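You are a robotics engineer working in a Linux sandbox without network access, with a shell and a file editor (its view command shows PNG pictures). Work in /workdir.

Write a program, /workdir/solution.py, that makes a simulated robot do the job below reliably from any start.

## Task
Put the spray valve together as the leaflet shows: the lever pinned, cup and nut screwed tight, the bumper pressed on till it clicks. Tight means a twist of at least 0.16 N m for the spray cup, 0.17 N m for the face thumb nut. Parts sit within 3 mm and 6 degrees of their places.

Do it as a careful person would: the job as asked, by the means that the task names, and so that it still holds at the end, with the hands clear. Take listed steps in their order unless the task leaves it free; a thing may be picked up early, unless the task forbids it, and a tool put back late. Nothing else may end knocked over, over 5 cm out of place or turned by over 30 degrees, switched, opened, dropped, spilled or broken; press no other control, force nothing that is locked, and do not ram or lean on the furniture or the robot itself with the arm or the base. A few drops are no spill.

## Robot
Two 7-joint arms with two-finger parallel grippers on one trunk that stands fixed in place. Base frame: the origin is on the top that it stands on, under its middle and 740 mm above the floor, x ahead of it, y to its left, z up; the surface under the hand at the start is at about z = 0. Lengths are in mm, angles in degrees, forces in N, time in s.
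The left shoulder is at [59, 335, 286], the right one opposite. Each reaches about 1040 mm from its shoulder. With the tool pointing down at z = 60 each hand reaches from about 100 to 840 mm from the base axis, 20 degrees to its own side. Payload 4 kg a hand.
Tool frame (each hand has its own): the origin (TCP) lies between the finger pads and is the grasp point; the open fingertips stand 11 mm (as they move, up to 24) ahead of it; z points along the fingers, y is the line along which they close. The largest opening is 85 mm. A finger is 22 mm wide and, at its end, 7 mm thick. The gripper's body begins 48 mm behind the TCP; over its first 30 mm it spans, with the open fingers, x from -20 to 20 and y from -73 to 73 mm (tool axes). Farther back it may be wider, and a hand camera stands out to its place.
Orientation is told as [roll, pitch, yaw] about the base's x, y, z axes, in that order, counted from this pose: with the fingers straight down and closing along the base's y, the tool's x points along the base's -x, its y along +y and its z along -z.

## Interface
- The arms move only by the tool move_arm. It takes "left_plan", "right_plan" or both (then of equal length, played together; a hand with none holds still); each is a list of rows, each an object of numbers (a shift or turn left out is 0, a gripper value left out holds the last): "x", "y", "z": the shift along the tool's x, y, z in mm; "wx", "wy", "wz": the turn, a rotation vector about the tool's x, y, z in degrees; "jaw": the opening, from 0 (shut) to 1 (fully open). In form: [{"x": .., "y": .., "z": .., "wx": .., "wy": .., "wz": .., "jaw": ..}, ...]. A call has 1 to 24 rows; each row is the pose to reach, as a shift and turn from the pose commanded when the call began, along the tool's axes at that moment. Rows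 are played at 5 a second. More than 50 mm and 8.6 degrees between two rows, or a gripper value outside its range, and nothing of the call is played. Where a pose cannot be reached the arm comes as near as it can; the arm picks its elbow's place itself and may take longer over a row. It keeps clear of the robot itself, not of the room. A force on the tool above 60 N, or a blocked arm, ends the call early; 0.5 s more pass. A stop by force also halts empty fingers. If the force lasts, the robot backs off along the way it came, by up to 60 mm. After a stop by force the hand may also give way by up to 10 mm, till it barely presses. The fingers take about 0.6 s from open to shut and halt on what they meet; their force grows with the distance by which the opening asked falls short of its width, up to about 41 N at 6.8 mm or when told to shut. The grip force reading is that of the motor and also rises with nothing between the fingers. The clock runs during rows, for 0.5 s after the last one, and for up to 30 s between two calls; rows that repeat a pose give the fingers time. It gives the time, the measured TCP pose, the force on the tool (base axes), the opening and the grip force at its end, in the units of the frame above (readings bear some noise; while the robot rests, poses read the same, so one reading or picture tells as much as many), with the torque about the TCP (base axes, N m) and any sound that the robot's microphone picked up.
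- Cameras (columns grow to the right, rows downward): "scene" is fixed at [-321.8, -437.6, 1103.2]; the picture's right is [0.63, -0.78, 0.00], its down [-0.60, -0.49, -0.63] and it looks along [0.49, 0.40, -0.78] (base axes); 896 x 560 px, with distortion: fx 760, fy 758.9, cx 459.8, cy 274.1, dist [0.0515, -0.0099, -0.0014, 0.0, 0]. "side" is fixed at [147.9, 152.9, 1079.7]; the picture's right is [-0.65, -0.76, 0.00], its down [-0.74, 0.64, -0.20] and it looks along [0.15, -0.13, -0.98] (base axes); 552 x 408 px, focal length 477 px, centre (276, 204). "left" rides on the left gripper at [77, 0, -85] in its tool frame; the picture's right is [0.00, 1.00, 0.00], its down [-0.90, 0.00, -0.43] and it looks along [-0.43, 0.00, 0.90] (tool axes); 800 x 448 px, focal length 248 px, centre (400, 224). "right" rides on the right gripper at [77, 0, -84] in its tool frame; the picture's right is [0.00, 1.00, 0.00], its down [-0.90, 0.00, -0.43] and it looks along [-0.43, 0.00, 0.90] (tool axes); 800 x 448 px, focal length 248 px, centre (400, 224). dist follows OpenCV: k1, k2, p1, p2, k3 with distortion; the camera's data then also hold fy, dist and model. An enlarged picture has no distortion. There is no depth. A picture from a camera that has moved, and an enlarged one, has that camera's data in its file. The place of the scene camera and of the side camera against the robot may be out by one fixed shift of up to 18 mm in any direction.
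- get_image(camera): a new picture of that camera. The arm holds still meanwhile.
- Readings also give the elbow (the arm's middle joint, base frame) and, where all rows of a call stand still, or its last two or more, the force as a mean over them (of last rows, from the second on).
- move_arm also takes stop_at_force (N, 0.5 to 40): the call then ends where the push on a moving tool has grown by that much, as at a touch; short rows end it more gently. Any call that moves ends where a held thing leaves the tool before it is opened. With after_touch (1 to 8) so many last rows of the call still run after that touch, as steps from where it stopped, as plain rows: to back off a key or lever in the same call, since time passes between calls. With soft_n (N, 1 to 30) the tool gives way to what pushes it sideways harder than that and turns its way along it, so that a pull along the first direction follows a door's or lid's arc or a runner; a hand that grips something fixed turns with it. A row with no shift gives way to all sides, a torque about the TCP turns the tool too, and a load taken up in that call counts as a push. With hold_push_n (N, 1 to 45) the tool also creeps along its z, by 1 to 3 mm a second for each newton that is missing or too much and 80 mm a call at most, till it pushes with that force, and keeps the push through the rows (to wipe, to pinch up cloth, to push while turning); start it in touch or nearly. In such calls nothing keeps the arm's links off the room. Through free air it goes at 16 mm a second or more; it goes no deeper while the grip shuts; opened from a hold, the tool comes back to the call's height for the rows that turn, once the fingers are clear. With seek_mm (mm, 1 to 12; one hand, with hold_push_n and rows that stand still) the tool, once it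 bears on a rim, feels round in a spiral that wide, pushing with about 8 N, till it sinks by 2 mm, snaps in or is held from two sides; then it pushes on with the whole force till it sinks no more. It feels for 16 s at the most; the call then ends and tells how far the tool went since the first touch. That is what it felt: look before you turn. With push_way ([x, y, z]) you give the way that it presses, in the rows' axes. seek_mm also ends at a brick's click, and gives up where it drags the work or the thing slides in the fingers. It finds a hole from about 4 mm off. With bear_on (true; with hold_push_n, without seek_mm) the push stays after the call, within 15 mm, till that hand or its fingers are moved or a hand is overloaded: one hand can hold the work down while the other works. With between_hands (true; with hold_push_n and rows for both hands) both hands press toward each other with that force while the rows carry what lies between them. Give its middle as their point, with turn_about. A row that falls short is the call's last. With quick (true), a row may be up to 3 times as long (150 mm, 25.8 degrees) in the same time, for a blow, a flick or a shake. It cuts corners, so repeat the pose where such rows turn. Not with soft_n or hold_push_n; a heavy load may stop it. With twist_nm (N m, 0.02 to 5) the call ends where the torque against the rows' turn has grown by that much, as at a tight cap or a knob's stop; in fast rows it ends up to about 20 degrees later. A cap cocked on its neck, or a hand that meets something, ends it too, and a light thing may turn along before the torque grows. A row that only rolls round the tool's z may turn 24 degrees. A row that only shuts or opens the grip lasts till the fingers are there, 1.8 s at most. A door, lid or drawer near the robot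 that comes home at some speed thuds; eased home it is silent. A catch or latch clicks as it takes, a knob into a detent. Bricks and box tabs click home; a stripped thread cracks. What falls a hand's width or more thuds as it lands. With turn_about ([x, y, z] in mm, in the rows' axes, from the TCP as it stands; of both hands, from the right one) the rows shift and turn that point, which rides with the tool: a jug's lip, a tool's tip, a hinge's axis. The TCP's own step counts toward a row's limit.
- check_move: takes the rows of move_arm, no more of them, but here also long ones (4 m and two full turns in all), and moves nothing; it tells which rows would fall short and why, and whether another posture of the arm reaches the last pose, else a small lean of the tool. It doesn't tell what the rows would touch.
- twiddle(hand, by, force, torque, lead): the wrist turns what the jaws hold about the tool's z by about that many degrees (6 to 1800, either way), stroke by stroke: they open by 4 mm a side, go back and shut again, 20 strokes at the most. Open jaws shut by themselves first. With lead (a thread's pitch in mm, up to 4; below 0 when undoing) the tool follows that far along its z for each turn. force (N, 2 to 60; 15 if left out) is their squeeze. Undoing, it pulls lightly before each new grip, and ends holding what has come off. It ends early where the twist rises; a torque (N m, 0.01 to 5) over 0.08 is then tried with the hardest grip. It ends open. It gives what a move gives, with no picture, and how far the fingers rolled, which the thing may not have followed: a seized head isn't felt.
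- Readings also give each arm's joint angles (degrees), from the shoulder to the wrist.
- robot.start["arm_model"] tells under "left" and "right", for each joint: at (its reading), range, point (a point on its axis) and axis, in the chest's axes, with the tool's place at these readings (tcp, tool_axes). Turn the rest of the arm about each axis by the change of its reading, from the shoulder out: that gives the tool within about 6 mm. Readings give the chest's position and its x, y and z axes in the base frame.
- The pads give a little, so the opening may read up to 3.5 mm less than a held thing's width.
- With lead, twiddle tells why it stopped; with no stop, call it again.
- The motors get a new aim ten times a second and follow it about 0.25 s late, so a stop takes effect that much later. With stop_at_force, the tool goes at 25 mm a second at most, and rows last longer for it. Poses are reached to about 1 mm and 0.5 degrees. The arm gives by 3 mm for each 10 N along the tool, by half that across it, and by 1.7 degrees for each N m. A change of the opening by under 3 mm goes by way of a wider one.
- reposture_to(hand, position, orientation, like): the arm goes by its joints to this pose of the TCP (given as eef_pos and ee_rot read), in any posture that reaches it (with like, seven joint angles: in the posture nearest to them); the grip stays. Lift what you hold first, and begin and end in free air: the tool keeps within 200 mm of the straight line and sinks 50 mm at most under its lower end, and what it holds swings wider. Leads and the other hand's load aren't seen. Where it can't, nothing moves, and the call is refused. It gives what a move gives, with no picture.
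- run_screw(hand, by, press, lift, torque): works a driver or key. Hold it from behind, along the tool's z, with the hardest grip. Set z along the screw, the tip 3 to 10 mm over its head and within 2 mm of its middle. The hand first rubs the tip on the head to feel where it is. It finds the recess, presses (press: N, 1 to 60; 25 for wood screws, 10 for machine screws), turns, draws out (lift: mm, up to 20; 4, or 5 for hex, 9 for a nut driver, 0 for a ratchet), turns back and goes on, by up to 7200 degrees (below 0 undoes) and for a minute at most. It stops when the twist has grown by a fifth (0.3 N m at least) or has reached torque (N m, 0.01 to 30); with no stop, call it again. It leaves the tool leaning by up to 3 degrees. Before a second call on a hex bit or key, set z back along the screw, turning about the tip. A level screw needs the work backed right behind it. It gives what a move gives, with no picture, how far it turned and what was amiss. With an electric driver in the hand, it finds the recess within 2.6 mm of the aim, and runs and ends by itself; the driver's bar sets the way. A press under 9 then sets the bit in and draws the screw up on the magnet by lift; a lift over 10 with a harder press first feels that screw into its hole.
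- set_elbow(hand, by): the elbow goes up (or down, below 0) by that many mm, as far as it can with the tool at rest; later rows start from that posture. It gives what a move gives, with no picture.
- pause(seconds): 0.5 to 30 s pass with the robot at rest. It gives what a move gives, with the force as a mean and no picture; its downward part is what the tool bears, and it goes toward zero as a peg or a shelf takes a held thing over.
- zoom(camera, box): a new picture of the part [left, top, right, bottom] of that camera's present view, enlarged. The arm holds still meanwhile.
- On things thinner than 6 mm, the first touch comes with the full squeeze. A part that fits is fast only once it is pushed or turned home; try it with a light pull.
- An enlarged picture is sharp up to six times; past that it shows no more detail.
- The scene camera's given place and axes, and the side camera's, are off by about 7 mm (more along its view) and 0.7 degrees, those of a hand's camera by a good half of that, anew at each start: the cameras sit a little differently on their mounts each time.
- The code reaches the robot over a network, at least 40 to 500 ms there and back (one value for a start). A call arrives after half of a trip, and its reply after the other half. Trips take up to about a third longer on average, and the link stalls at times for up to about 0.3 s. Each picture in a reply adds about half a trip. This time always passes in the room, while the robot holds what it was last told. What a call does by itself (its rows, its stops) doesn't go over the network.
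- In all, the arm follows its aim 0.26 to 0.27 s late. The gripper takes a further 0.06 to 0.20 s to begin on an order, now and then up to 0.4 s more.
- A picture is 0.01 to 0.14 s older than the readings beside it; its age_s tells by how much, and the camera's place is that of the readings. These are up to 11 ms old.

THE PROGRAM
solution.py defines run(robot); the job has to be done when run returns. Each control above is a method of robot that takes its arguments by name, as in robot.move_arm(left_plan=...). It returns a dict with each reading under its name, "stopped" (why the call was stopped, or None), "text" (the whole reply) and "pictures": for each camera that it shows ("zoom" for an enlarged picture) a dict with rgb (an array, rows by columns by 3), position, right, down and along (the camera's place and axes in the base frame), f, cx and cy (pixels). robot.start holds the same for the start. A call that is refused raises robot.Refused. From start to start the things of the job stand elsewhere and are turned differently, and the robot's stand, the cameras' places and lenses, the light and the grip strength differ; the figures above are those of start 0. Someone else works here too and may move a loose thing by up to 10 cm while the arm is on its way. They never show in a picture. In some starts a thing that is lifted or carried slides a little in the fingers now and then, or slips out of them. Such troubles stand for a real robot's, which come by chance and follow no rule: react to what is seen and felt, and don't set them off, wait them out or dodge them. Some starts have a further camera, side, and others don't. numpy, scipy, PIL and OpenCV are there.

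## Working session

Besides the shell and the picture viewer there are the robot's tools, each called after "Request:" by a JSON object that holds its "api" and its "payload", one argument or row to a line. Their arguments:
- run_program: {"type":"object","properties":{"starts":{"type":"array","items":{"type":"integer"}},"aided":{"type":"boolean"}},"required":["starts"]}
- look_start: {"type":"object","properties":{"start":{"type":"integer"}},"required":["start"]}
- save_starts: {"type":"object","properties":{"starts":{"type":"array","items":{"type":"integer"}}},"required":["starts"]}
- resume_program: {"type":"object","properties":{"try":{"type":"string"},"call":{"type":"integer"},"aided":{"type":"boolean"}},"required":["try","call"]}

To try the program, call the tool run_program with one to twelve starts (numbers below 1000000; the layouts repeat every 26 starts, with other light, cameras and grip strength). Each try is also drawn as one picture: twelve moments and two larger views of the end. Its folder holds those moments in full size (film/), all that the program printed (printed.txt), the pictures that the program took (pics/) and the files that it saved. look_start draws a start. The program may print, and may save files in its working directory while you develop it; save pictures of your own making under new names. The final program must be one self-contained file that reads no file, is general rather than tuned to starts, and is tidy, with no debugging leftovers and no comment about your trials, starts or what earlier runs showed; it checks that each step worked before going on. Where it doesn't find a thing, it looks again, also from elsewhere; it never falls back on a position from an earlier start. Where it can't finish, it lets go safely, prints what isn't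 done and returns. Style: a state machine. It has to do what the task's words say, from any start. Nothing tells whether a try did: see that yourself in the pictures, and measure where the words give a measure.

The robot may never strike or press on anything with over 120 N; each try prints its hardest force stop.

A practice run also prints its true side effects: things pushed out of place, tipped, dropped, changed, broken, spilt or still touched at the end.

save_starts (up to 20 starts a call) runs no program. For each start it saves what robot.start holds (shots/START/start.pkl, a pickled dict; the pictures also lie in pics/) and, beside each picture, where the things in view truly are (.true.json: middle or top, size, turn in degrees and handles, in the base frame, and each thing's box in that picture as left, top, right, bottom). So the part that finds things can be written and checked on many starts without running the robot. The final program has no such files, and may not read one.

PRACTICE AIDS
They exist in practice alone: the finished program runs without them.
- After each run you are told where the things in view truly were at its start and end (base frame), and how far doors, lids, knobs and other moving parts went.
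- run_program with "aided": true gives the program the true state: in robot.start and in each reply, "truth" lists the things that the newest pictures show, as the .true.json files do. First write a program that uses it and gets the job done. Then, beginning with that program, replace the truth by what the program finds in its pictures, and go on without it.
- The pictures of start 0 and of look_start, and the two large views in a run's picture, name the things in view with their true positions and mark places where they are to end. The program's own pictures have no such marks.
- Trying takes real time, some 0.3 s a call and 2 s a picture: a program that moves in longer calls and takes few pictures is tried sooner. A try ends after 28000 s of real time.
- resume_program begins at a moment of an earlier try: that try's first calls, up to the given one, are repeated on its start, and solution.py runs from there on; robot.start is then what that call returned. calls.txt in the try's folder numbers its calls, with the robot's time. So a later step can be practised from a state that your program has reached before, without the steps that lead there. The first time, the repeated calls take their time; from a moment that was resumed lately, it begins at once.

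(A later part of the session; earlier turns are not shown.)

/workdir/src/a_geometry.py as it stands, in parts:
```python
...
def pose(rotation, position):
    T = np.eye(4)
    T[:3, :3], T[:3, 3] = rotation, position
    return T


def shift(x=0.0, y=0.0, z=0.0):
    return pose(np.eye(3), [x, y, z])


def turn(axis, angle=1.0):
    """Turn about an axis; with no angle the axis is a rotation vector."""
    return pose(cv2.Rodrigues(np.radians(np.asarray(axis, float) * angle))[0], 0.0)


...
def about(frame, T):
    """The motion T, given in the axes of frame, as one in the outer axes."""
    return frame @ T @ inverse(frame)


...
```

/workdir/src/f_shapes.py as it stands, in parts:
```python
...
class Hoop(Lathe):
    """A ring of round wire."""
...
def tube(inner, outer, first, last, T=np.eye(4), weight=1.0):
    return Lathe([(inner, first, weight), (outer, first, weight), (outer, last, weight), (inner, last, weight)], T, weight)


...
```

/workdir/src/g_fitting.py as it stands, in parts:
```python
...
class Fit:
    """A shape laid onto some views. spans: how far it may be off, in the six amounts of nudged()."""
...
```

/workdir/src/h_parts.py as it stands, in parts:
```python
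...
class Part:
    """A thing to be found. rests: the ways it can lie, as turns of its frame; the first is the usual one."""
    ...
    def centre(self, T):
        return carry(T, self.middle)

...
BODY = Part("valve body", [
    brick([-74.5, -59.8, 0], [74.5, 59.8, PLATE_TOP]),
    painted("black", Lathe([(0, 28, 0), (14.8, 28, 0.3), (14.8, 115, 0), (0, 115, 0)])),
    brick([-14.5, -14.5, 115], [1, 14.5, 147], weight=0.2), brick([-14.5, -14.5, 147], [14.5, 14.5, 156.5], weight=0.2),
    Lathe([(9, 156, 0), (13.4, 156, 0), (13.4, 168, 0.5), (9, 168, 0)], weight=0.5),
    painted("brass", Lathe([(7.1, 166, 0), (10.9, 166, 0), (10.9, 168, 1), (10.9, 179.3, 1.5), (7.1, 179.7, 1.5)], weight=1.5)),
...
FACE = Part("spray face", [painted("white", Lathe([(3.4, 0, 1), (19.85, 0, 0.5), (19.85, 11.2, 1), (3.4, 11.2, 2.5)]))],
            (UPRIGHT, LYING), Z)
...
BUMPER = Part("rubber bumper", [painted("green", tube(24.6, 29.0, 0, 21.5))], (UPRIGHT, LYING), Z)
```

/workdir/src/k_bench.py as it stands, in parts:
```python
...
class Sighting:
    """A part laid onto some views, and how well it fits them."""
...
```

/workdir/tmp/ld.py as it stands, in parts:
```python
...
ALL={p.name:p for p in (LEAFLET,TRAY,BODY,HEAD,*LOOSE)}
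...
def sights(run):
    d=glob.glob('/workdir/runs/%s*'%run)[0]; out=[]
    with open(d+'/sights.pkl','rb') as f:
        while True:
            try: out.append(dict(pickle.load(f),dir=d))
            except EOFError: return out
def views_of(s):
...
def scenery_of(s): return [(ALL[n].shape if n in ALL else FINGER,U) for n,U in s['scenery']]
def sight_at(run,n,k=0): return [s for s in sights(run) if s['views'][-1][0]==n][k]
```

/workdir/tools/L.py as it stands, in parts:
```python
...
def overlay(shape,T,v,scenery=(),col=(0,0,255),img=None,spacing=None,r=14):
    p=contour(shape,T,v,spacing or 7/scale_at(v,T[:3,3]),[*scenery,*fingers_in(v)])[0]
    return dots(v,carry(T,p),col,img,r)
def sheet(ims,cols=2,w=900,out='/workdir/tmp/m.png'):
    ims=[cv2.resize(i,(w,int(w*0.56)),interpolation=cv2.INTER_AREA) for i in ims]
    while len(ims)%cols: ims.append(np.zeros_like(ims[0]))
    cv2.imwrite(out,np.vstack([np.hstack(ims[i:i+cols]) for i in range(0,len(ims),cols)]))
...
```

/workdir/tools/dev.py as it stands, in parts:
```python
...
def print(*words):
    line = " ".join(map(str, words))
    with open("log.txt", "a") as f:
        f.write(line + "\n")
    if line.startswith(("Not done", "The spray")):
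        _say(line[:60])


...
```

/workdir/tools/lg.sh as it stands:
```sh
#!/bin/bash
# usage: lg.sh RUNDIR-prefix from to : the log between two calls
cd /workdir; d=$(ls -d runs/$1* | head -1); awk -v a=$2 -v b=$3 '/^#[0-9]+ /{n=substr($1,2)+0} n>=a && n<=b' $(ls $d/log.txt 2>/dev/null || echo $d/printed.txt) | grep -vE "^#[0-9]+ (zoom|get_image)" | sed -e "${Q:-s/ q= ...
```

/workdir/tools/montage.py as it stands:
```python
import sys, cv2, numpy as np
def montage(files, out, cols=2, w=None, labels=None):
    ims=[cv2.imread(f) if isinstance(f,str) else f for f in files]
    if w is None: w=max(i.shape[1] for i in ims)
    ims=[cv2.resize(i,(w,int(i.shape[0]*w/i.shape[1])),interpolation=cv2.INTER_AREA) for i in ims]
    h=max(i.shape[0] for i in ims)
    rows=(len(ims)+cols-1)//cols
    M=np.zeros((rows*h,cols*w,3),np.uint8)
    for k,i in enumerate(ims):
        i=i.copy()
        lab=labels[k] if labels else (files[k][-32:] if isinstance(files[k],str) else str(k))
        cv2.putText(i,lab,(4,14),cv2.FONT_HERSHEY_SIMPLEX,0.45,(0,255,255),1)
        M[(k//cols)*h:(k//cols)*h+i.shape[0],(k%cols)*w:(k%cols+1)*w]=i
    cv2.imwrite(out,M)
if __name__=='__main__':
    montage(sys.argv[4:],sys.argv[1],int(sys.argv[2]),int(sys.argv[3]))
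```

```bash
cd /workdir; cat src/g_fitting.py
```

```text
# ----------------------------------------------------------------- fitting

class Edges:
    """The edges of a picture at about one scale (in pixels)."""
    BINS = 8

    def __init__(self, rgb, blur):
        lab = cv2.cvtColor(rgb.astype(np.float32) / 255.0, cv2.COLOR_RGB2Lab)
        lab[..., 0] *= 70.0 / max(float(np.percentile(lab[::4, ::4, 0], 90)), 35.0)
        smooth = cv2.GaussianBlur(lab, (0, 0), blur)
        gain = 2.5 * np.hypot(blur, 1.0) / 8.0
        self.slopes = [cv2.Sobel(smooth, cv2.CV_32F, *order, scale=gain) for order in ((1, 0), (0, 1))]

    @staticmethod
    def merit(contrast):
        return contrast ** 2 / (contrast ** 2 + 5.0 ** 2) * (0.7 + 0.3 * np.minimum(contrast / 30.0, 1.0))

    def across(self, pixels, normals, reach):
        """For each pixel, the offsets of the edges that cross its normal and their merits."""
        offsets = np.arange(-reach - 1, reach + 2, dtype=float)
        places = pixels[:, None] + offsets[:, None] * normals[:, None]
        du, dv = (sample(slope, places) for slope in self.slopes)
        nu, nv = normals[:, None, :1], normals[:, None, 1:]
        strength, sideways = np.linalg.norm(du * nu + dv * nv, axis=2), np.linalg.norm(dv * nu - du * nv, axis=2)
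        low, middle, high = strength[:, :-2], strength[:, 1:-1], strength[:, 2:]
        peak = (middle >= low) & (middle > high) & (middle > 1.5 * sideways[:, 1:-1])
        fine = 0.5 * (high - low) / np.maximum(2 * middle - low - high, 1e-6)
        return offsets[1:-1] + np.clip(fine, -0.5, 0.5), self.merit(middle) * peak

    def nearness(self, spread):
        """For each direction of a normal, a map that is high near edges of that direction."""
        du, dv = self.slopes
        uu, uv, vv = (du * du).sum(2), (du * dv).sum(2), (dv * dv).sum(2)
        angle = 0.5 * np.arctan2(2 * uv, uu - vv)
        strength = np.sqrt(0.5 * (uu + vv + np.hypot(2 * uv, uu - vv)))
        u, v = np.meshgrid(*(np.arange(n, dtype=np.float32) for n in strength.shape[::-1]))
        beside = [cv2.remap(strength, u + s * np.cos(angle), v + s * np.sin(angle), cv2.INTER_LINEAR) for s in (-1, 1)]
        ridge = self.merit(strength) * (strength >= np.maximum(*beside))
        size = 2 * int(round(spread / 2)) + 1
        maps = []
        for k in range(self.BINS):
            fitting = ridge * (np.abs(np.cos(angle - np.pi * k / self.BINS)) > np.cos(np.radians(20.0)))
            grown = cv2.dilate(fitting.astype(np.float32), cv2.getStructuringElement(cv2.MORPH_ELLIPSE, (size, size)))
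            maps.append(cv2.GaussianBlur(grown, (0, 0), 0.3 * spread + 0.3))
        return np.array(maps)


def nudged(T, frame, amounts):
    """T shifted (first three amounts) and turned (last three) in the axes of frame, about its origin."""
    return frame @ placed(turn(amounts[3:]), amounts[:3]) @ inverse(frame) @ T


def scale_at(view, point):
    """Pixels for each mm at a point."""
    return view.focal[0] / max((point - view.eye) @ view.pose[:3, 2], 20.0)


def normals_of(view, points, directions):
    pixels = view.project(points)
    along = view.project(points + 0.05 * directions) - pixels
    return pixels, unit(along)[:, ::-1] * [1, -1]


def pixel_rates(view, points, frame):
    """How the points' pixels move with each of the six amounts of nudged()."""
    pixels = view.project(points)
    return np.stack([(view.project(carry(nudged(np.eye(4), frame, 0.05 * e), points)) - pixels) / 0.05
                     for e in np.eye(6)], -1)


class Fit:
    """A shape laid onto some views. spans: how far it may be off, in the six amounts of nudged()."""

    def __init__(self, shape, T, views, spans, frame=None, scenery=(), grain=0.25):
        self.shape, self.views, self.scenery = shape, views, scenery
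        self.start, self.frame = T, T if frame is None else frame
        self.spans, self.amounts = np.array(spans, float), np.zeros(6)
        self.size = max(np.ptp(piece.outline, axis=0).max() for piece in shape)
        self.scales = [scale_at(view, self.frame[:3, 3]) for view in views]
        self.grains = [max(grain * scale, 1.0) for scale in self.scales]
        self.edges = [Edges(view.rgb, np.clip(0.4 * g, 0.8, 2.5)) for view, g in zip(views, self.grains)]
        tries = [self.refine(amounts) for amounts in self.search()]
        self.support, self.amounts, self.shares = max(tries, key=lambda t: t[0] - 0.02 * self.strain(t[1]))
        self.pose = nudged(T, self.frame, self.amounts)

    def strain(self, amounts):
        return np.sum((amounts / np.maximum(self.spans, 1e-6)) ** 2, -1)

    def contours(self, T, coarse=1.0):
        return [contour(self.shape, T, view, coarse * max(self.size / 60.0, 3.0 / scale),
                        [*self.scenery, *fingers_in(view)]) for view, scale in zip(self.views, self.scales)]

    def search(self):
        """The few most promising amounts within the spans."""
        looks = []
        for view, (points, directions, weights, _) in zip(self.views, self.contours(self.start, 1.6)):
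            points = carry(self.start, points)
            pixels, normals = normals_of(view, points, directions @ self.start[:3, :3].T)
            bins = np.round(np.arctan2(normals[:, 1], normals[:, 0]) / np.pi * Edges.BINS).astype(int) % Edges.BINS
            looks.append((pixels, pixel_rates(view, points, self.frame), bins, weights))
        rates = np.vstack([look[1].reshape(-1, 6) / g for look, g in zip(looks, self.grains)])
        if len(rates) < 16:
            return [self.amounts]
        _, sizes, modes = np.linalg.svd(rates * self.spans / np.sqrt(len(rates) / 2), full_matrices=False)
        spread = 1.5
        while np.prod(2 * np.floor(1.1 * sizes / spread) + 1) > 5000:
            spread *= 1.15
        axes = [spread / size * np.arange(-n, n + 1) for size, n in zip(sizes + 1e-9, np.floor(1.1 * sizes / spread))]
        grid = np.stack(np.meshgrid(*axes, indexing="ij"), -1)
        amounts = grid.reshape(-1, 6) @ modes * self.spans
        scores, total = np.zeros(len(amounts)), sum(look[3].sum() for look in looks)
        for view, edges, g, (pixels, rates, bins, weights) in zip(self.views, self.edges, self.grains, looks):
            maps = edges.nearness(spread * g)
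            places = np.clip(pixels + np.tensordot(amounts, rates, (1, 2)) + 0.5, 0, view.size - 1).astype(int)
            scores += maps[bins, places[..., 1], places[..., 0]] @ weights / total
        scores = (scores - 0.02 * self.strain(amounts)).reshape(grid.shape[:-1])
        peaks = np.flatnonzero(scores == ndimage.maximum_filter(scores, 3, mode="nearest"))
        self.spread = spread
        return amounts[peaks[np.argsort(-scores.ravel()[peaks])[:3]]]

    def refine(self, amounts):
        """Pull the contour onto the nearest edges; gives the support, the amounts and each view's support."""
        amounts, spread = amounts.copy(), getattr(self, "spread", 1.5)
        for stage, slack in enumerate(np.geomspace(max(spread, 1.5), 0.8, 4)):
            T = nudged(self.start, self.frame, amounts)
            if stage in (0, 2):
                contours = self.contours(T)
            rates, offsets, merits, weights, owners = [], [], [], [], []
            for index, (view, edges, g) in enumerate(zip(self.views, self.edges, self.grains)):
                points, directions, weight, _ = contours[index]
                points = carry(T, points)
                pixels, normals = normals_of(view, points, directions @ T[:3, :3].T)
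                offset, merit = edges.across(pixels, normals, int(3 * slack * max(self.grains)) + 1)
                rates.append(np.einsum("nk,nkj->nj", normals, pixel_rates(view, points, self.frame)) / g)
                offsets.append(offset / g), merits.append(merit), weights.append(weight)
                owners.append(np.full(len(points), index))
            rates, offsets, merits, weights, owners = map(np.concatenate, (rates, offsets, merits, weights, owners))
            if len(rates) < 8:
                return 0.0, amounts, np.zeros(len(self.views))
            step, each = np.zeros(6), np.arange(len(rates))
            for _ in range(5):
                pulls = merits * np.exp(-0.5 * ((offsets - (rates @ step)[:, None]) / slack) ** 2)
                best = pulls.argmax(1)
                pull = pulls[each, best] * weights * (40.0 / weights.sum() / slack ** 2)
                stiffness = 1.0 / np.maximum(self.spans, 1e-6) ** 2
                step = np.linalg.solve(rates.T @ (rates * pull[:, None]) + np.diag(stiffness),
                                       rates.T @ (pull * offsets[each, best]) - stiffness * amounts)
            amounts += step
        held = pulls[each, best] * weights
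        shares = [held[owners == k].sum() / max(weights[owners == k].sum(), 1e-6) for k in range(len(self.views))]
        return float(held.sum() / weights.sum()), amounts, np.array(shares)


def fingers(tool, opening):
    """A hand's fingers, as scenery."""
    return [(FINGER, tool @ turn(Z, side) @ shift(0.0, opening / 2, tip_reach(opening))) for side in (0.0, 180.0)]


def fingers_in(view):
    return [] if view.opening is None else fingers(view.tool, view.opening)


FINGER = [Prism([(-0.3, 0.5), (9, 0.5), (9, -5), (14, -9), (16, -30), (36, -50), (36, -75), (-0.3, -75)], -11.8, 11.8, ALONG_X)]

GRIPPER_EDGES = np.array([
    [11.0, -49.2, -1.7, 11.0, -49.21, -25.62], [10.83, -44.19, 5.36, 10.85, -44.22, -25.6],
    [9.23, -50.43, 10.12, 9.45, -44.44, 9.76], [-11.0, -42.65, 6.01, -11.0, -42.65, -25.57],
    [-11.97, -45.77, -25.56, -12.07, -42.95, -25.45], [9.89, -14.81, -48.14, 9.91, -7.7, -48.14],
    [9.88, -7.02, -48.37, 9.96, -0.67, -50.12], [6.8, -56.2, -11.12, 6.64, -56.34, -22.52],
    [6.84, -48.5, -26.16, 6.61, -44.7, -25.97], [6.73, -54.3, 4.66, 6.41, -56.4, 0.46]])


def mount_error(view):
    """How a hand's camera sits on its mount, from a view of its own open gripper; with the fit's support."""
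    gripper = [Wire([GRIPPER_EDGES, GRIPPER_EDGES * [1, -1, 1, 1, -1, 1]])]
    view.pose, view.opening, tool = view.given, None, view.given @ inverse(MOUNT)
    frame = placed(view.given, tool[:3, 3])
    rough = max((Fit(gripper, nudged(tool, frame, np.array([0, 0, depth, 0, 0, 0.0])), [view], [6, 10, 3, 0.3, 0.3, 0.3],
                     frame, grain=0.5) for depth in range(-15, 16, 5)), key=lambda fit: fit.support)
    fine = Fit(gripper, rough.pose, [view], [1.5, 1.5, 3, 1, 1, 1], frame, grain=0.15)
    return inverse(view.given) @ tool @ inverse(fine.pose) @ view.given, fine.support
```

```bash
cd /workdir; grep -hE "SEE (stra|rest|cup|gask|face|nut|bump|cart|pin|ring|lever)" runs/044_start0/log.txt | grep -v "sp=\[1,0,1\|sp=\[2,2,0,0,0,0\]" | sed -e 's/ ([0-9.]*s)//; s/sup=[0-9.]* //; s/-0\.0/0/g; s/0\.0/0/g' | cut -c7-140
cd tmp; cat > t1.py <<'EOF'
from ld import *
bore=Part('b',[BODY.shape[6]]); ears=Part('e',BODY.shape[7:9]); spig=Part('s',BODY.shape[4:6])
for run in ('044_start0','044_start3','044_start6','044_start9'):
    for s in [s for s in sights(run) if s['part']=='valve head' and len(s['views'])==2][:2]:
        vs=views_of(s); out=[]
        for p in (bore,ears,spig):
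            sc=scenery_of(s)+[([q for q in BODY.shape if q not in p.shape],s['pose'])]
            f=Fit(p.shape,s['pose'],vs,[2,2,3,0,0,0],s['pose'],sc)
            out.append('%s %.2f'%(f.amounts[:3],f.support))
        print(run,[v.number for v in vs],*out)
EOF
python t1.py
```

```text
ring [85, 87] sp=[6,6,4,0,0,0] merit=0.59 moved=[-1.4,-1.4,-1.9]/[0,0,0] err=[0,-1.2,-2.5] tilt=0
ring [93] sp=[5,1,5,2,6,2] merit=0.56 moved=[0,1.2,0.6]/[-1.3,1.4,0.2] err=[0.2,0.7,-1.0] tilt=2
ring [97] sp=[5,1,5,2,6,2] merit=0.58 moved=[-0.3,0,-0.4]/[-0.5,-1.6,0] err=[0,-0.7,-1.3] tilt=2
ring [109] sp=[8,8,0,0,0,0] merit=0.48 moved=[-1.9,-1.4,0]/[0,0,0] err=[0.2,-0.9,-1.0] tilt=0
cartridge [112, 114] sp=[6,6,4,0,0,10] merit=0.57 moved=[-0.7,0,-0.1]/[0,0,-0.1] err=[0.6,0,-0.1] tilt=90
cartridge [123] sp=[5,1,5,2,6,2] merit=0.67 moved=[0.6,0.4,0.6]/[0.7,-0.7,-3.3] err=[0.8,0.3,-0.1] tilt=90
cartridge [128] sp=[5,1,5,2,6,2] merit=0.62 moved=[-0.2,-0.5,-2.3]/[0,0.4,2.6] err=[-0.7,-0.1,-1.9] tilt=86
cartridge [138] sp=[7,1,1,0,0,1] merit=0.26 moved=[-1.1,-0.1,0]/[0,0,0.2] err=[0,0.5,0.3] tilt=92
cartridge [143] sp=[7,1,1,0,0,1] merit=0.26 moved=[-4.6,0.1,-0.1]/[0,0,-0.2] err=[0.5,0.7,0.2] tilt=90
lever [149, 151] sp=[6,6,4,0,0,6] merit=0.58 moved=[0.6,0.1,0.9]/[0,0,0] err=[0.3,-0.2,0.6] tilt=90
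lever [149, 151] sp=[2,2,0,0,0,2] merit=0.57 moved=[0,0,0]/[0,0,0] err=[0.3,-0.1,-0.3] tilt=90
lever [157] sp=[5,1,5,2,6,2] merit=0.32 moved=[0,0.1,0.5]/[0,0.1,0.1] err=[1.5,0.2,-0.2] tilt=90
lever [157] sp=[5,1,5,2,6,2] merit=0.32 moved=[0.6,0.2,7.1]/[0.9,-9.7,0.2] err=[1.5,0.2,-0.2] tilt=90
lever [157] sp=[5,1,5,2,6,2] merit=0.32 moved=[0.6,0.1,-6.2]/[-0.8,9.9,0.1] err=[1.5,0.2,-0.1] tilt=90
lever [157] sp=[5,1,5,2,6,2] merit=0.16 moved=[4.3,2.0,3.3]/[1.9,-3.4,2.4] err=[3.0,1.7,-11.9] tilt=90
lever [157] sp=[5,1,5,2,6,2] merit=0.23 moved=[1.8,0,-11.2]/[-1.1,7.2,-0.6] err=[0.3,-0.2,2.6] tilt=90
pin [161, 163] sp=[6,6,4,0,0,10] merit=0.39 moved=[-1.0,-0.2,0.2]/[0,0,-0.3] err=[0.4,0.3,0] tilt=90
pin [169] sp=[5,1,5,2,6,2] merit=0.36 moved=[0.7,-0.1,0.6]/[1.9,-0.7,0] err=[0.3,0.2,1.0] tilt=90
pin [169] sp=[5,1,5,2,6,2] merit=0.29 moved=[-0.2,-0.1,-0.9]/[1.6,-4.6,0.1] err=[-0.8,0.2,-1.6] tilt=90
pin [169] sp=[5,1,5,2,6,2] merit=0.36 moved=[0.9,-0.1,-0.4]/[2.0,9.0,-0.2] err=[0.5,0.2,1.2] tilt=90
pin [169] sp=[5,1,5,2,6,2] merit=0.22 moved=[0.6,-0.1,-2.1]/[0.5,-3.5,0.8] err=[-0.3,0.2,-4.1] tilt=90
pin [169] sp=[5,1,5,2,6,2] merit=0.23 moved=[-4.2,0,-6.1]/[0,4.6,0] err=[-5.1,0.3,-3.2] tilt=90
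lever [178, 179] sp=[5,1,5,2,6,2] merit=0.42 moved=[-0.1,0.1,-0.2]/[-0.9,0,-0.3] err=[1.2,-0.3,-0.3] tilt=60
pin [189, 190] sp=[5,1,5,2,6,2] merit=0.34 moved=[0,0.2,0.1]/[0,-0.3,-0.1] err=[0.4,0,-0.1] tilt=90
pin [189, 190] sp=[5,1,5,2,6,2] merit=0.31 moved=[0,-0.5,0.3]/[-0.5,-9.4,-0.1] err=[0.4,-0.8,-1.1] tilt=90
pin [189, 190] sp=[5,1,5,2,6,2] merit=0.32 moved=[0,0.2,-1.1]/[0,9.7,-0.1] err=[0.5,0,-0.1] tilt=90
pin [189, 190] sp=[5,1,5,2,6,2] merit=0.18 moved=[0.2,-1.9,-3.5]/[0.4,-5.7,-0.4] err=[0.7,-2.6,-6.3] tilt=90
pin [189, 190] sp=[5,1,5,2,6,2] merit=0.15 moved=[0.1,4.2,0.4]/[-0.1,3.4,-0.5] err=[0.5,3.6,2.8] tilt=90
pin [202] sp=[7,1,1,0,0,1] merit=0.50 moved=[0.4,-5.3,-0.5]/[0,0,0.9] err=[0.6,0.3,-0.5] tilt=92
pin [207] sp=[7,1,1,0,0,1] merit=0.45 moved=[-0.1,5.4,-0.1]/[0,0,0] err=[0,0,-0.1] tilt=90
lever [215] sp=[2,2,1,0,0,5] merit=0.57 moved=[0.2,0.7,-1.2]/[0,0,-1.8] err=[0.6,-0.6,0.5] tilt=2
strainer [220, 222] sp=[6,6,4,0,0,0] merit=0.59 moved=[-0.5,0.5,-0.5]/[0,0,0] err=[-0.2,0.6,-0.8] tilt=0
strainer [228] sp=[5,1,5,2,6,2] merit=0.49 moved=[0.2,0.6,-0.6]/[-1.2,0.6,0] err=[0.1,0.1,-0.8] tilt=1
strainer [231] sp=[5,1,5,2,6,2] merit=0.53 moved=[0.2,0.2,-0.3]/[-0.7,-0.2,0] err=[0.1,0.7,-0.5] tilt=1
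strainer [241, 243] sp=[1,1,4,0,0,0] merit=0.32 moved=[0,-0.6,1.5]/[0,0,0] err=[-0.4,-0.6,2.2] tilt=0
restrictor [246, 248] sp=[6,6,4,0,0,0] merit=0.70 moved=[-0.4,0,0.2]/[0,0,0] err=[-0.5,-0.3,0] tilt=0
restrictor [256] sp=[5,1,5,2,6,2] merit=0.72 moved=[1.7,0.3,-2.9]/[0,2.8,0] err=[2.0,0.7,-2.6] tilt=0
restrictor [259] sp=[5,1,5,2,6,2] merit=0.76 moved=[0,0,0]/[-0.1,0.1,0] err=[1.7,-0.5,-3.1] tilt=3
restrictor [269, 271] sp=[1,1,4,0,0,0] merit=0.64 moved=[-0.4,0.6,-1.2]/[0,0,0] err=[0.4,0.7,-0.4] tilt=0
cup [274, 276] sp=[6,6,4,0,0,0] merit=0.70 moved=[-0.6,-0.3,-0.2]/[0,0,0] err=[0.3,0,-0.4] tilt=0
cup [285] sp=[5,1,5,2,6,2] merit=0.51 moved=[0.6,-1.4,-2.3]/[0.4,-0.4,0] err=[0.4,-1.2,-1.5] tilt=0
cup [303, 305] sp=[6,6,4,0,0,0] merit=0.66 moved=[-0.6,-0.1,-0.4]/[0,0,0] err=[0.5,0.4,-0.5] tilt=0
cup [311] sp=[5,1,5,2,6,2] merit=0.61 moved=[1.1,1.0,-1.8]/[0.1,-0.2,0] err=[1.5,1.2,-1.8] tilt=0
cup [314] sp=[5,1,5,2,6,2] merit=0.56 moved=[-1.4,0.7,-1.4]/[0,0,0] err=[-0.8,0.6,-2.0] tilt=0
cup [395] sp=[4,4,0,0,0,0] merit=0.48 moved=[0.5,1.5,0]/[0,0,0] err=[1.3,1.0,-4.1] tilt=0
cup [408, 410] sp=[1,1,4,0,0,0] merit=0.60 moved=[0,0,-1.5]/[0,0,0] err=[-0.1,-0.1,-0.6] tilt=0
gasket [413, 415] sp=[6,6,4,0,0,0] merit=0.80 moved=[0.4,-0.3,0]/[0,0,0] err=[0.3,0.2,-0.4] tilt=0
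gasket [421] sp=[5,1,5,2,6,2] merit=0.67 moved=[0.2,-0.4,0]/[0.6,0.7,0] err=[0.6,-0.7,-0.6] tilt=1
cup [424] sp=[4,4,0,0,0,0] merit=0.55 moved=[-0.1,-0.5,0]/[0,0,0] err=[-0.2,-0.6,-0.2] tilt=0
gasket [425] sp=[5,1,5,2,6,2] merit=0.63 moved=[0.4,0.1,-0.6]/[-0.4,0.1,0] err=[0.9,-0.6,-0.9] tilt=1
gasket [432, 434] sp=[1,1,4,0,0,0] merit=0.52 moved=[-0.5,0.6,-1.0]/[0,0,0] err=[0.5,0.5,-0.8] tilt=0
face [437, 439] sp=[6,6,4,0,0,0] merit=0.67 moved=[0,-0.5,-0.5]/[0,0,0] err=[0.2,0.2,-0.9] tilt=0
face [447] sp=[5,1,5,2,6,2] merit=0.43 moved=[0.1,-0.4,-1.3]/[0.4,0.8,0] err=[-0.4,-0.3,-1.4] tilt=0
cup [450] sp=[4,4,0,0,0,0] merit=0.54 moved=[0.1,-0.3,0]/[0,0,0] err=[0.1,-0.4,-0.2] tilt=0
face [451] sp=[5,1,5,2,6,2] merit=0.47 moved=[0.4,0.1,-0.5]/[-0.1,0.3,0] err=[0.7,0,-1.1] tilt=0
face [459, 461] sp=[1,1,4,0,0,0] merit=0.65 moved=[0.1,0.5,-1.1]/[0,0,0] err=[0.1,0.3,0] tilt=0
nut [464, 466] sp=[6,6,4,0,0,0] merit=0.69 moved=[0.4,0.1,-0.5]/[0,0,0] err=[0.3,0.6,-0.5] tilt=0
nut [472] sp=[5,1,5,2,6,2] merit=0.55 moved=[0,0.1,-0.4]/[0.5,-0.7,0] err=[0.3,0.5,-0.1] tilt=0
cup [475] sp=[4,4,0,0,0,0] merit=0.60 moved=[-0.3,0,0]/[0,0,0] err=[-0.3,-0.2,-0.2] tilt=0
nut [476] sp=[5,1,5,2,6,2] merit=0.58 moved=[0,0,0]/[0.2,0,0] err=[0.4,0,-0.5] tilt=1
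cup [553] sp=[4,4,0,0,0,0] merit=0.47 moved=[0.8,0.2,0]/[0,0,0] err=[0.4,0.7,-0.1] tilt=0
nut [571, 573] sp=[1,1,4,0,0,0] merit=0.62 moved=[0,0,-1.3]/[0,0,0] err=[-0.3,0.7,-0.5] tilt=0
bumper [576, 578] sp=[6,6,4,0,0,0] merit=0.28 moved=[-1.6,0.1,-1.6]/[0,0,0] err=[0,0.5,-1.9] tilt=0
bumper [587] sp=[5,1,5,2,6,2] merit=0.39 moved=[-1.7,1.0,-2.0]/[-0.6,0.9,0] err=[-1.7,0.9,-1.9] tilt=0
cup [590] sp=[4,4,0,0,0,0] merit=0.40 moved=[0,-0.3,0]/[0,0,0] err=[-0.3,0.3,-0.2] tilt=0
bumper [591] sp=[5,1,5,2,6,2] merit=0.37 moved=[0,0,0]/[-0.1,0,0] err=[-1.3,0.8,-1.7] tilt=1
bumper [604, 606] sp=[1,1,4,0,0,0] merit=0.30 moved=[-0.4,-0.4,-2.4]/[0,0,0] err=[-0.8,0.4,-1.7] tilt=0
044_start0 [176, 177] [ 0.6 -0.1 -0.4] 0.42 [ 0.1 -0.3 -0.9] 0.30 [0.  0.  0.3] 0.63
044_start0 [241, 243] [ 0.8  0.2 -1.4] 0.45 [ 0.2 -0.2  0.1] 0.36 [ 0.   0.  -0.1] 0.69
044_start3 [198, 199] [-0.3 -0.  -0.1] 0.44 [ 0.1 -0.1 -0.4] 0.33 [0.1 0.1 0.4] 0.61
044_start6 [184, 185] [-0.4  0.1  0.3] 0.55 [0.  0.1 0.2] 0.39 [0.1 0.1 0.4] 0.62
044_start6 [217, 218] [ 0.2 -0.2 -0.1] 0.50 [ 0.6 -0.1  0.3] 0.39 [1.1 0.9 0.8] 0.79
044_start9 [302, 303] [-0.3 -0.1 -0.8] 0.37 [-0.3 -0.2 -0.6] 0.35 [ 0.1  0.1 -0.1] 0.63
```

```bash
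cd /workdir/tmp; grep -n "def overlay" -A14 ../tools/L.py; grep -n "def sheet" -A10 ../tools/L.py; cat > t1.py <<'EOF'
from ld import *
ims=[]
for n in (578,587,606):
    s=sight_at('044_start0',n,-1)
    for v in views_of(s): ims.append(v.rgb); 
s=sight_at('044_start0',439,-1); ims.append(views_of(s)[1].rgb)
ims=[cv2.resize(i,(600,336),interpolation=cv2.INTER_AREA) for i in ims]
Image.fromarray(np.vstack([np.hstack(ims[i:i+2]) for i in (0,2,4)])).save('m.png')
EOF
python t1.py
```

```text
15:def overlay(shape,T,v,scenery=(),col=(0,0,255),img=None,spacing=None,r=14):
16-    p=contour(shape,T,v,spacing or 7/scale_at(v,T[:3,3]),[*scenery,*fingers_in(v)])[0]
17-    return dots(v,carry(T,p),col,img,r)
18-def sheet(ims,cols=2,w=900,out='/workdir/tmp/m.png'):
19-    ims=[cv2.resize(i,(w,int(w*0.56)),interpolation=cv2.INTER_AREA) for i in ims]
20-    while len(ims)%cols: ims.append(np.zeros_like(ims[0]))
21-    cv2.imwrite(out,np.vstack([np.hstack(ims[i:i+cols]) for i in range(0,len(ims),cols)]))
22-def V(run,n,side,opening=None,kind='zoom'):
23-    v=loadview(glob.glob('/workdir/runs/%03d_*/pics/%03d_%s.png'%(run,n,kind))[0],he(HE0[side])); v.opening=opening; return v
24-def tune(make,p0,jobs,names=None,steps=(0.6,0.4,0.25,0.2,0.15),prior=1.0):
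25-    """jobs: list of (views, pose function of p, scenery); make(p)->shape. Least squares on all of p."""
26-    p=np.array(p0,float)
27-    E={id(v):Edges(v.rgb,1.2) for vs,_,_ in jobs for v in vs}
28-    for slack in steps:
29-        A,Ob,Me,W=[],[],[],[]
18:def sheet(ims,cols=2,w=900,out='/workdir/tmp/m.png'):
19-    ims=[cv2.resize(i,(w,int(w*0.56)),interpolation=cv2.INTER_AREA) for i in ims]
20-    while len(ims)%cols: ims.append(np.zeros_like(ims[0]))
21-    cv2.imwrite(out,np.vstack([np.hstack(ims[i:i+cols]) for i in range(0,len(ims),cols)]))
22-def V(run,n,side,opening=None,kind='zoom'):
23-    v=loadview(glob.glob('/workdir/runs/%03d_*/pics/%03d_%s.png'%(run,n,kind))[0],he(HE0[side])); v.opening=opening; return v
24-def tune(make,p0,jobs,names=None,steps=(0.6,0.4,0.25,0.2,0.15),prior=1.0):
25-    """jobs: list of (views, pose function of p, scenery); make(p)->shape. Least squares on all of p."""
26-    p=np.array(p0,float)
27-    E={id(v):Edges(v.rgb,1.2) for vs,_,_ in jobs for v in vs}
28-    for slack in steps:Traceback (most recent call last):
  File "/workdir/tmp/t1.py", line 8, in <module>
    Image.fromarray(np.vstack([np.hstack(ims[i:i+2]) for i in (0,2,4)])).save('m.png')
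    ^^^^^
NameError: name 'Image' is not defined. Did you mean: 'ndimage'?
```

View /workdir/tmp/m.png

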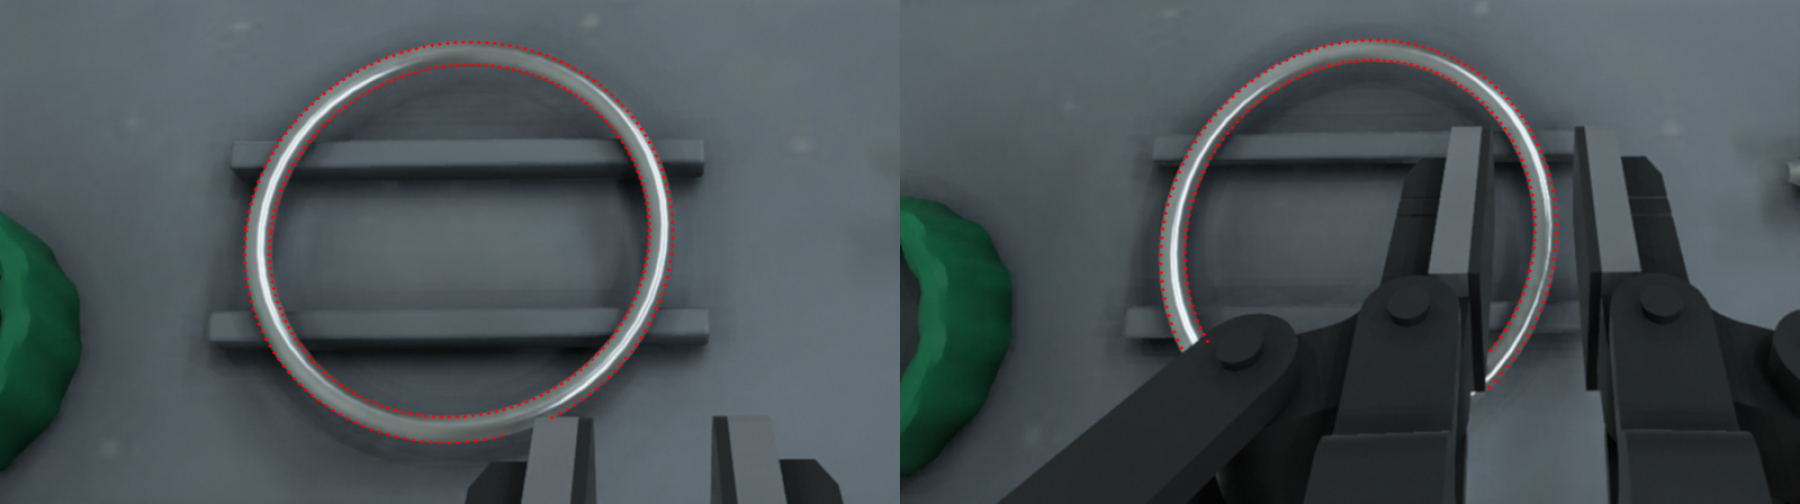

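```bash
cd /workdir/tmp; sed -n 29,50p ../tools/L.py; cat > t1.py <<'EOF'
from ld import *
ims=[]
for n in (578,587,606):
    s=sight_at('044_start0',n,-1)
    for v in views_of(s): ims.append(overlay(BUMPER.shape,s['pose'],v,spacing=3))
s=sight_at('044_start0',439,-1); v=views_of(s)[1]; ims.append(overlay(FACE.shape,s['pose'],v,spacing=3))
sheet(ims,2,640)
EOF
python t1.py
```

```text
        A,Ob,Me,W=[],[],[],[]
        shapes=[make(p+0.02*e) for e in np.eye(len(p))]; sh=make(p)
        for vs,pf,sc in jobs:
            T=pf(p)
            for v in vs:
                s=scale_at(v,T[:3,3]); 
                pts,d,w,idx=contour(sh,T,v,4/s,[*sc,*fingers_in(v)])
                if len(pts)<3: continue
                px,n=normals_of(v,carry(T,pts),d@T[:3,:3].T); s=np.median([scale_at(v,q) for q in carry(T,pts)[::5]])
                J=[]
                for k,sk in enumerate(shapes):
                    Tk=pf(p+0.02*np.eye(len(p))[k]); rows=[]
                    for piece in sk:
                        for st,_ in piece.edges(carry(piece.inverse@inverse(Tk),v.eye),0.15):
                            rows.append(np.hstack([carry(piece.pose,st[:,:3]),st[:,3:]@piece.pose[:3,:3].T]))
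                    q=np.zeros_like(pts)
                    for e in np.unique(idx):
                        m=idx==e; R=rows[min(e,len(rows)-1)]
                        j=((pts[m][:,None]-R[:,:3])**2).sum(2).argmin(1); a=R[j,:3]; t=R[j,3:]
                        q[m]=a+t*((pts[m]-a)*t).sum(1,keepdims=True)
                    J.append(q if k<0 else ((v.project(carry(Tk,q))-px)*n).sum(1)/0.02/s)
                o,me=E[id(v)].across(px,n,30)
```

View /workdir/tmp/m.png

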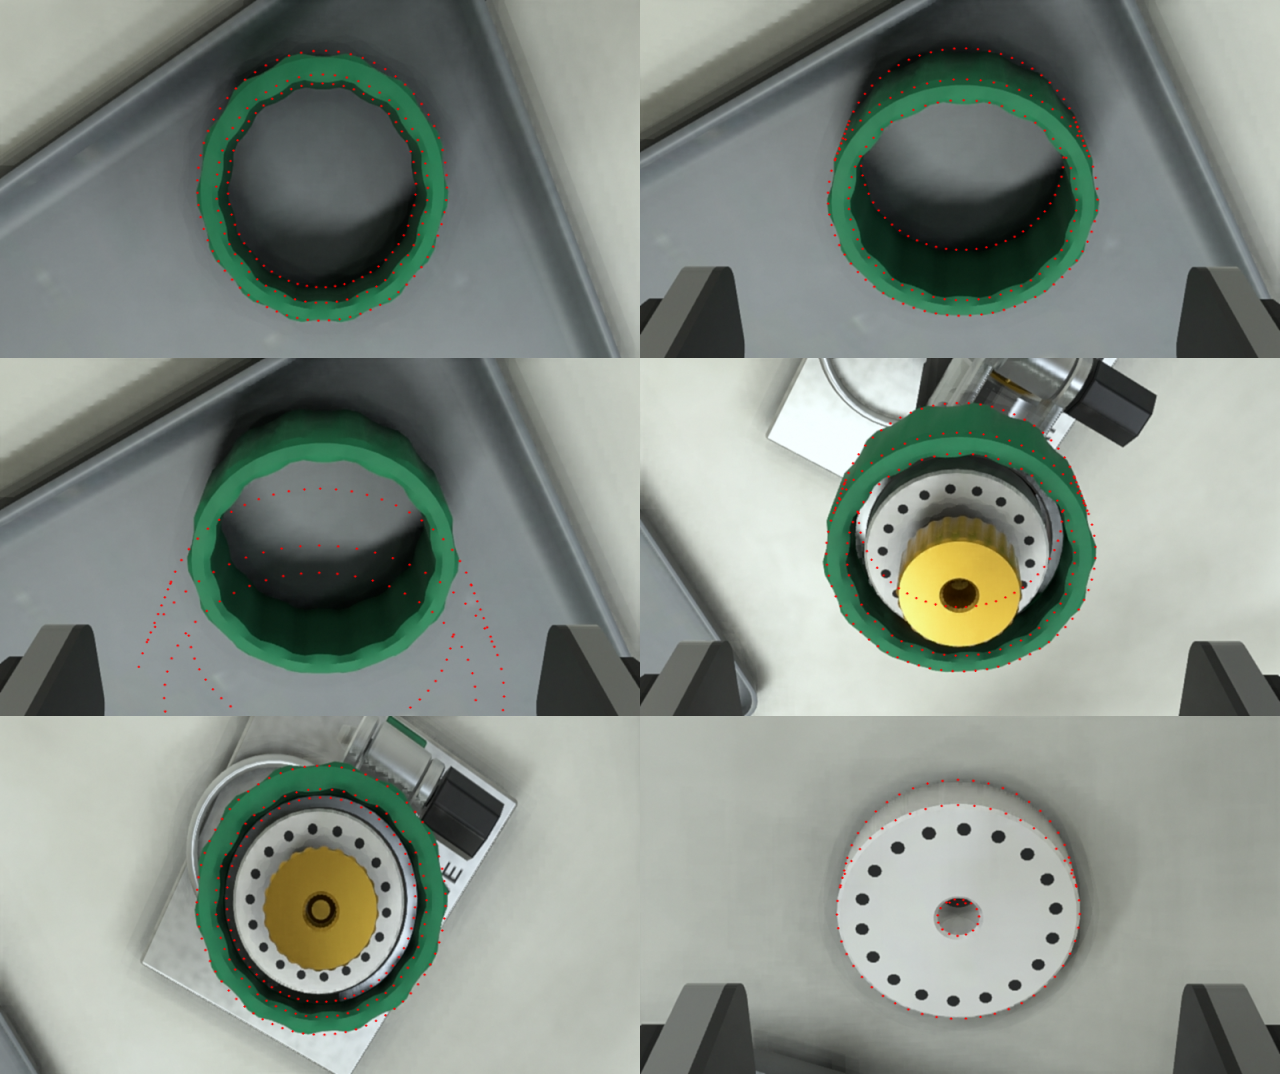

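```bash
cd /workdir; W=170 tools/lg.sh 044_start9 51 54; W=150 tools/lg.sh 044_start9 55 93 | grep -E "STATE|FIND|PLAN|OFFS|In |SEE ring"; echo ...; W=170 tools/lg.sh 044_start9 248 251; W=150 tools/lg.sh 044_start9 252 300 | grep -E "STATE|FIND|PLAN|OFFS|In "; for s in 0 3 6 9; do grep -B12 "STATE push_home pivot" runs/044_start$s/log.txt | grep -E "stop_at_f=3|hold_p" | cut -c1-150 | sed 's/ q=.*t=/ t=/'; done
```

```text
#51 mv l4 sf4.0 p=[381.1,374.7,31.7] r=[0,45,90] F=[-0.1,-0.4,0] w=15.0 t=143
  SEE ring [52] sp=[2,2,0,0,0,0] sup=0.50 merit=0.50 moved=[-0.4,-0.5,0]/[0,0,0] err=[0,0.2,-0.7] tilt=0
#53 mv l1  p=[381.2,374.8,31.8] r=[0,45,90] F=[0.2,0.3,-0.1] w=6.2 t=145
#54 mv l2 sf8.0 p=[382.5,376.6,60.8] r=[0,45,90] F=[-0.1,-0.1,0.1] w=0 t=147 STOP: stopped in row 2 (left hand): the held thing left the tool
In thread_ring: the hold-open ring has left the fingers
STATE recover hold-open ring call=54 t=147 real=241 
STATE survey hold-open ring call=56 t=155 real=247 
STATE thread_ring hold-open ring call=68 t=170 real=295 
  PLAN hold-open ring left cost=36 cam=-90 open=14 tcp=[383.2,377.0,30.9]
  SEE ring [71, 73] sp=[6,6,4,0,0,0] sup=0.51 merit=0.51 moved=[-0.6,-0.2,-2.1]/[0,0,0] err=[0.6,0.4,-2.8] tilt=0
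  PLAN hold-open ring left cost=45 cam=-90 open=14 tcp=[382.6,376.8,30.8]
  SEE ring [77] sp=[2,2,0,0,0,0] sup=0.59 merit=0.59 moved=[0,-0.5,0]/[0,0,0] err=[0.6,-0.2,-2.8] tilt=0
  SEE ring [80] sp=[1,0,1,1,2,1] sup=0.38 merit=0.38 moved=[-0.1,0.5,-0.4]/[0.4,-1.0,0.3] err=[0.1,-0.1,-3.5] tilt=2
  SEE ring [80] sp=[5,1,5,2,6,2] sup=0.50 merit=0.50 moved=[0.3,1.9,2.2]/[-1.4,4.4,0.2] err=[0.5,1.3,-1.0] tilt=2
  SEE ring [84] sp=[1,0,1,1,2,1] sup=0.74 merit=0.74 moved=[-0.8,0,0.3]/[-0.1,-2.0,-0.6] err=[1.0,-0.1,-0.9] tilt=4
  SEE ring [84] sp=[5,1,5,2,6,2] sup=0.75 merit=0.75 moved=[-1.1,-0.1,0]/[-0.4,-3.4,-0.2] err=[0.7,-0.3,-1.2] tilt=4
STATE centre_ring hold-open ring call=92 t=253 real=375 ring[0,-1,22]/0
  SEE ring [93] sp=[8,8,0,0,0,0] sup=0.43 merit=0.43 moved=[-0.5,-1.5,0]/[0,0,0] err=[-0.2,-0.6,-1.0] tilt=0
RING OFFSET [-0.54 -1.5  -0.  ]
STATE insert_cartridge valve cartridge call=93 t=253 real=377 ring[0,-1,22]/0
  PLAN valve cartridge left cost=45 cam=91 open=34 tcp=[299.3,222.7,34.7]
...
#248 mv r5 sf4.0 p=[320.4,-240.2,38.1] r=[0,0,-175] F=[0.2,1.2,-0.8] w=23.4 t=750
  SEE lever [249] sp=[2,2,0,0,0,0] sup=0.59 merit=0.40 moved=[0.4,-0.1,0]/[0,0,0] err=[-0.4,-1.3,-0.3] tilt=90
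#250 mv r1  p=[320.5,-240.3,38.0] r=[0,0,-175] F=[0.8,0.3,0.5] w=10.0 t=752
#251 mv r3 sf8.0 p=[319.4,-239.4,71.6] r=[0,0,-175] F=[0.2,-0.6,-0.6] w=0 t=754 STOP: stopped in row 3 (right hand): the held thing left the tool
In pin_lever: the squeeze lever has left the fingers
STATE recover pivot pin call=251 t=754 real=1102 ring[-1,0,22]/0 cart[22,0,130]/90
STATE survey pivot pin call=254 t=761 real=1108 ring[-1,0,22]/0 cart[22,0,130]/90
STATE pin_lever pivot pin call=266 t=776 real=1157 ring[-1,0,22]/0 cart[22,0,130]/90
  PLAN squeeze lever right cost=106 cam=5 open=23 tcp=[320.0,-241.9,38.0]
  PLAN squeeze lever right cost=69 cam=5 open=23 tcp=[319.1,-241.8,38.0]
  PLAN pivot pin left cost=68 cam=0 open=29 tcp=[302.8,354.8,37.2]
  PLAN pivot pin left cost=60 cam=0 open=29 tcp=[301.9,354.9,37.0]
#191 mv l1 stop_at_f=3.0 p=[395.2,116.8,176.9] r=[1,-11,-90] F=[-1.4,-0.3,0.4] w=15.6 t=440 (12s)
#195 mv l16 stop_at_f=3.0 p=[395.9,126.3,177.2] r=[1,-11,-90] F=[-0.1,-0.5,-0.2] w=15.6 t=445 (4s) STOP: stopped in row 8
#196 mv l5 hold_push=5.0 push_way=[1.0,0.0,-0.2] p=[395.8,131.5,177.0] r=[1,-11,-90] F=[-0.4,-1.5,3.2] w=15.6 t=446 (3s)
#197 mv l5 hold_push=5.0 push_way=[1.0,0.0,-0.2] seek_mm=3.0 p=[396.4,139.9,178.9] r=[1,-11,-89] F=[1.5,-3.1,1.6] w=15.6 q=[21,17,0,115,-14,45,-102] t
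#213 mv l1 stop_at_f=3.0 p=[434.0,36.9,177.0] r=[1,-10,-103] F=[-0.2,0.3,-0.2] w=15.6 t=559 (3s)
#217 mv l16 stop_at_f=3.0 p=[438.0,52.6,177.2] r=[1,-10,-103] F=[-1.1,1.0,-1.4] w=15.6 t=564 (3s) STOP: stopped in row 13 (
#218 mv l5 hold_push=5.0 push_way=[1.0,0.0,-0.2] p=[439.2,57.5,177.3] r=[1,-11,-104] F=[-3.1,-4.9,-1.1] w=15.6 t=566 (2s)
#230 mv l1 stop_at_f=3.0 p=[320.8,36.1,178.8] r=[-1,-20,-91] F=[-0.3,0.1,-1.4] w=15.6 t=578 (3s)
#234 mv l16 stop_at_f=3.0 p=[320.7,58.0,178.1] r=[-1,-20,-91] F=[0.4,-0.1,-0.4] w=15.6 t=585 (4s) STOP: stopped in row 16 
#314 mv l1 stop_at_f=3.0 p=[347.8,16.9,179.4] r=[-1,-10,-89] F=[0.3,0.2,-0.6] w=15.6 t=898 (4s)
#318 mv l16 stop_at_f=3.0 p=[346.6,39.2,179.1] r=[-0,-10,-89] F=[0.4,-0.9,0.4] w=15.6 t=905 (5s) STOP: stopped in row 16 
```

```bash
cd /workdir/tmp; grep -n "def hidden" -A16 ../src/f_shapes.py; grep -n "def pointing" -A8 ../src/a_geometry.py; grep -n "def reaching" -A5 ../src/a_geometry.py; grep -n "def about" -A4 ../src/a_geometry.py; head -22 ../src/a_geometry.py; cat > t1.py <<'EOF'
from ld import *
for run in ('044_start0','044_start3','044_start6','044_start9'):
    s=[s for s in sights(run) if s['part']=='hold-open ring' and len(s['views'])==2][0]
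    vs=views_of(s); out=[]
    for r in (38.2,38.6,39.0,39.4):
        f=Fit([Hoop(r,2.3)],s['pose'],vs,[3,3,4,0,0,0],s['pose'],grain=0.25); out.append('%.1f: z=%.1f %.2f'%(r,f.pose[2,3],f.support))
    print(run,*out)
for name,n in (('mesh strainer',222),('face thumb nut',466),('rubber bumper',578)):
    s=sight_at('044_start0',n); vs=views_of(s); p=ALL[name]; T=s['pose']
    F=about(shift(*p.centre(T)),turn(Y,180))@T
    print(name,Sighting(p,T,vs,[2,2,1,0,0,0]).merit,Sighting(p,F,vs,[2,2,1,0,0,0]).merit)
for ro in (28.2,28.6,29):
  for ri in (24.2,24.6,25.0):
    f=Fit([tube(ri,ro,0,22)],T,vs,[3,3,4,0,0,0],T,grain=0.7); print(ro,ri,f.pose[:3,3],round(f.support,2))
EOF
python t1.py
```

```text
129:def hidden(points, eye, scenery):
130-    """Which points the eye cannot see; scenery: pairs of a shape and its pose."""
131-    reach = np.linalg.norm(eye - points, axis=1)[:, None, None]
132-    steps = points[:, None] + np.minimum(SIGHT_STEPS[:, None], reach - 15.0) * unit(eye - points)[:, None]
133-    covered = np.zeros(len(points), bool)
134-    for shape, T in scenery:
135-        for piece in shape:
136-            covered |= piece.holds(carry(piece.inverse @ inverse(T), steps)).any(1)
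137-    return covered
138-
139-
140-def contour(shape, T, view, spacing, scenery=()):
141-    """The edges of a shape that a view should show: points and directions in the shape's frame, weights, edge numbers."""
142-    found = []
143-    for piece in shape:
144-        for strokes, weight in piece.edges(carry(piece.inverse @ inverse(T), view.eye), spacing):
145-            found.append(np.hstack([carry(piece.pose, strokes[:, :3]), strokes[:, 3:] @ piece.pose[:3, :3].T,
98:def pointing(camera, lean=0.0):
99-    """The tool pointing down, its camera toward a bearing; lean tips the fingers that way too."""
100-    return turn(Z, camera + 180.0) @ DOWN @ turn(Y, lean)
101-
102-
103-def reaching(T, own_point, point):
104-    """T shifted so that a point of its own frame comes to lie at point."""
105-    return placed(T, np.asarray(point, float) - T[:3, :3] @ np.asarray(own_point, float))
106-
103:def reaching(T, own_point, point):
104-    """T shifted so that a point of its own frame comes to lie at point."""
105-    return placed(T, np.asarray(point, float) - T[:3, :3] @ np.asarray(own_point, float))
106-
107-
108-def about(frame, T):
108:def about(frame, T):
109-    """The motion T, given in the axes of frame, as one in the outer axes."""
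110-    return frame @ T @ inverse(frame)
111-
112-
import collections
import copy
import functools
import itertools

import cv2
import numpy as np
from scipy import ndimage
from scipy.sparse import csgraph
from scipy.spatial.transform import Rotation


# ---------------------------------------------------------------- geometry
# A pose is a 4 x 4 matrix. Lengths are in mm, angles in degrees.

X, Y, Z = np.eye(3)
DOWN = np.diag([-1.0, 1.0, -1.0, 1.0])


def unit(v):
    v = np.asarray(v, float)
    return v / np.maximum(np.linalg.norm(v, axis=-1, keepdims=True), 1e-12)
044_start0 38.2: z=15.4 0.44 38.6: z=16.1 0.54 39.0: z=14.3 0.59 39.4: z=12.4 0.47
044_start3 38.2: z=15.5 0.43 38.6: z=15.9 0.52 39.0: z=14.1 0.54 39.4: z=12.0 0.44
044_start6 38.2: z=13.9 0.38 38.6: z=14.0 0.41 39.0: z=12.8 0.39 39.4: z=12.8 0.42
044_start9 38.2: z=15.4 0.40 38.6: z=16.0 0.48 39.0: z=14.3 0.52 39.4: z=12.2 0.42
mesh strainer 0.5884033775600116 0.7147327335204698
face thumb nut 0.6910455209627354 0.2633012739468712
rubber bumper 0.2822552654210702 0.2817723154054276
28.2 24.2 [511.5 388.2   3.8] 0.58
28.2 24.6 [511.4 388.2   3.9] 0.52
28.2 25.0 [511.5 388.1   4.4] 0.48
28.6 24.2 [511.3 388.3   3.1] 0.62
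28.6 24.6 [511.2 388.4   2.8] 0.57
28.6 25.0 [510.9 388.5   2.8] 0.52
29 24.2 [511.5 388.2   2.6] 0.61
29 24.6 [511.1 388.4   2. ] 0.57
29 25.0 [510.7 388.6   1.9] 0.51
```

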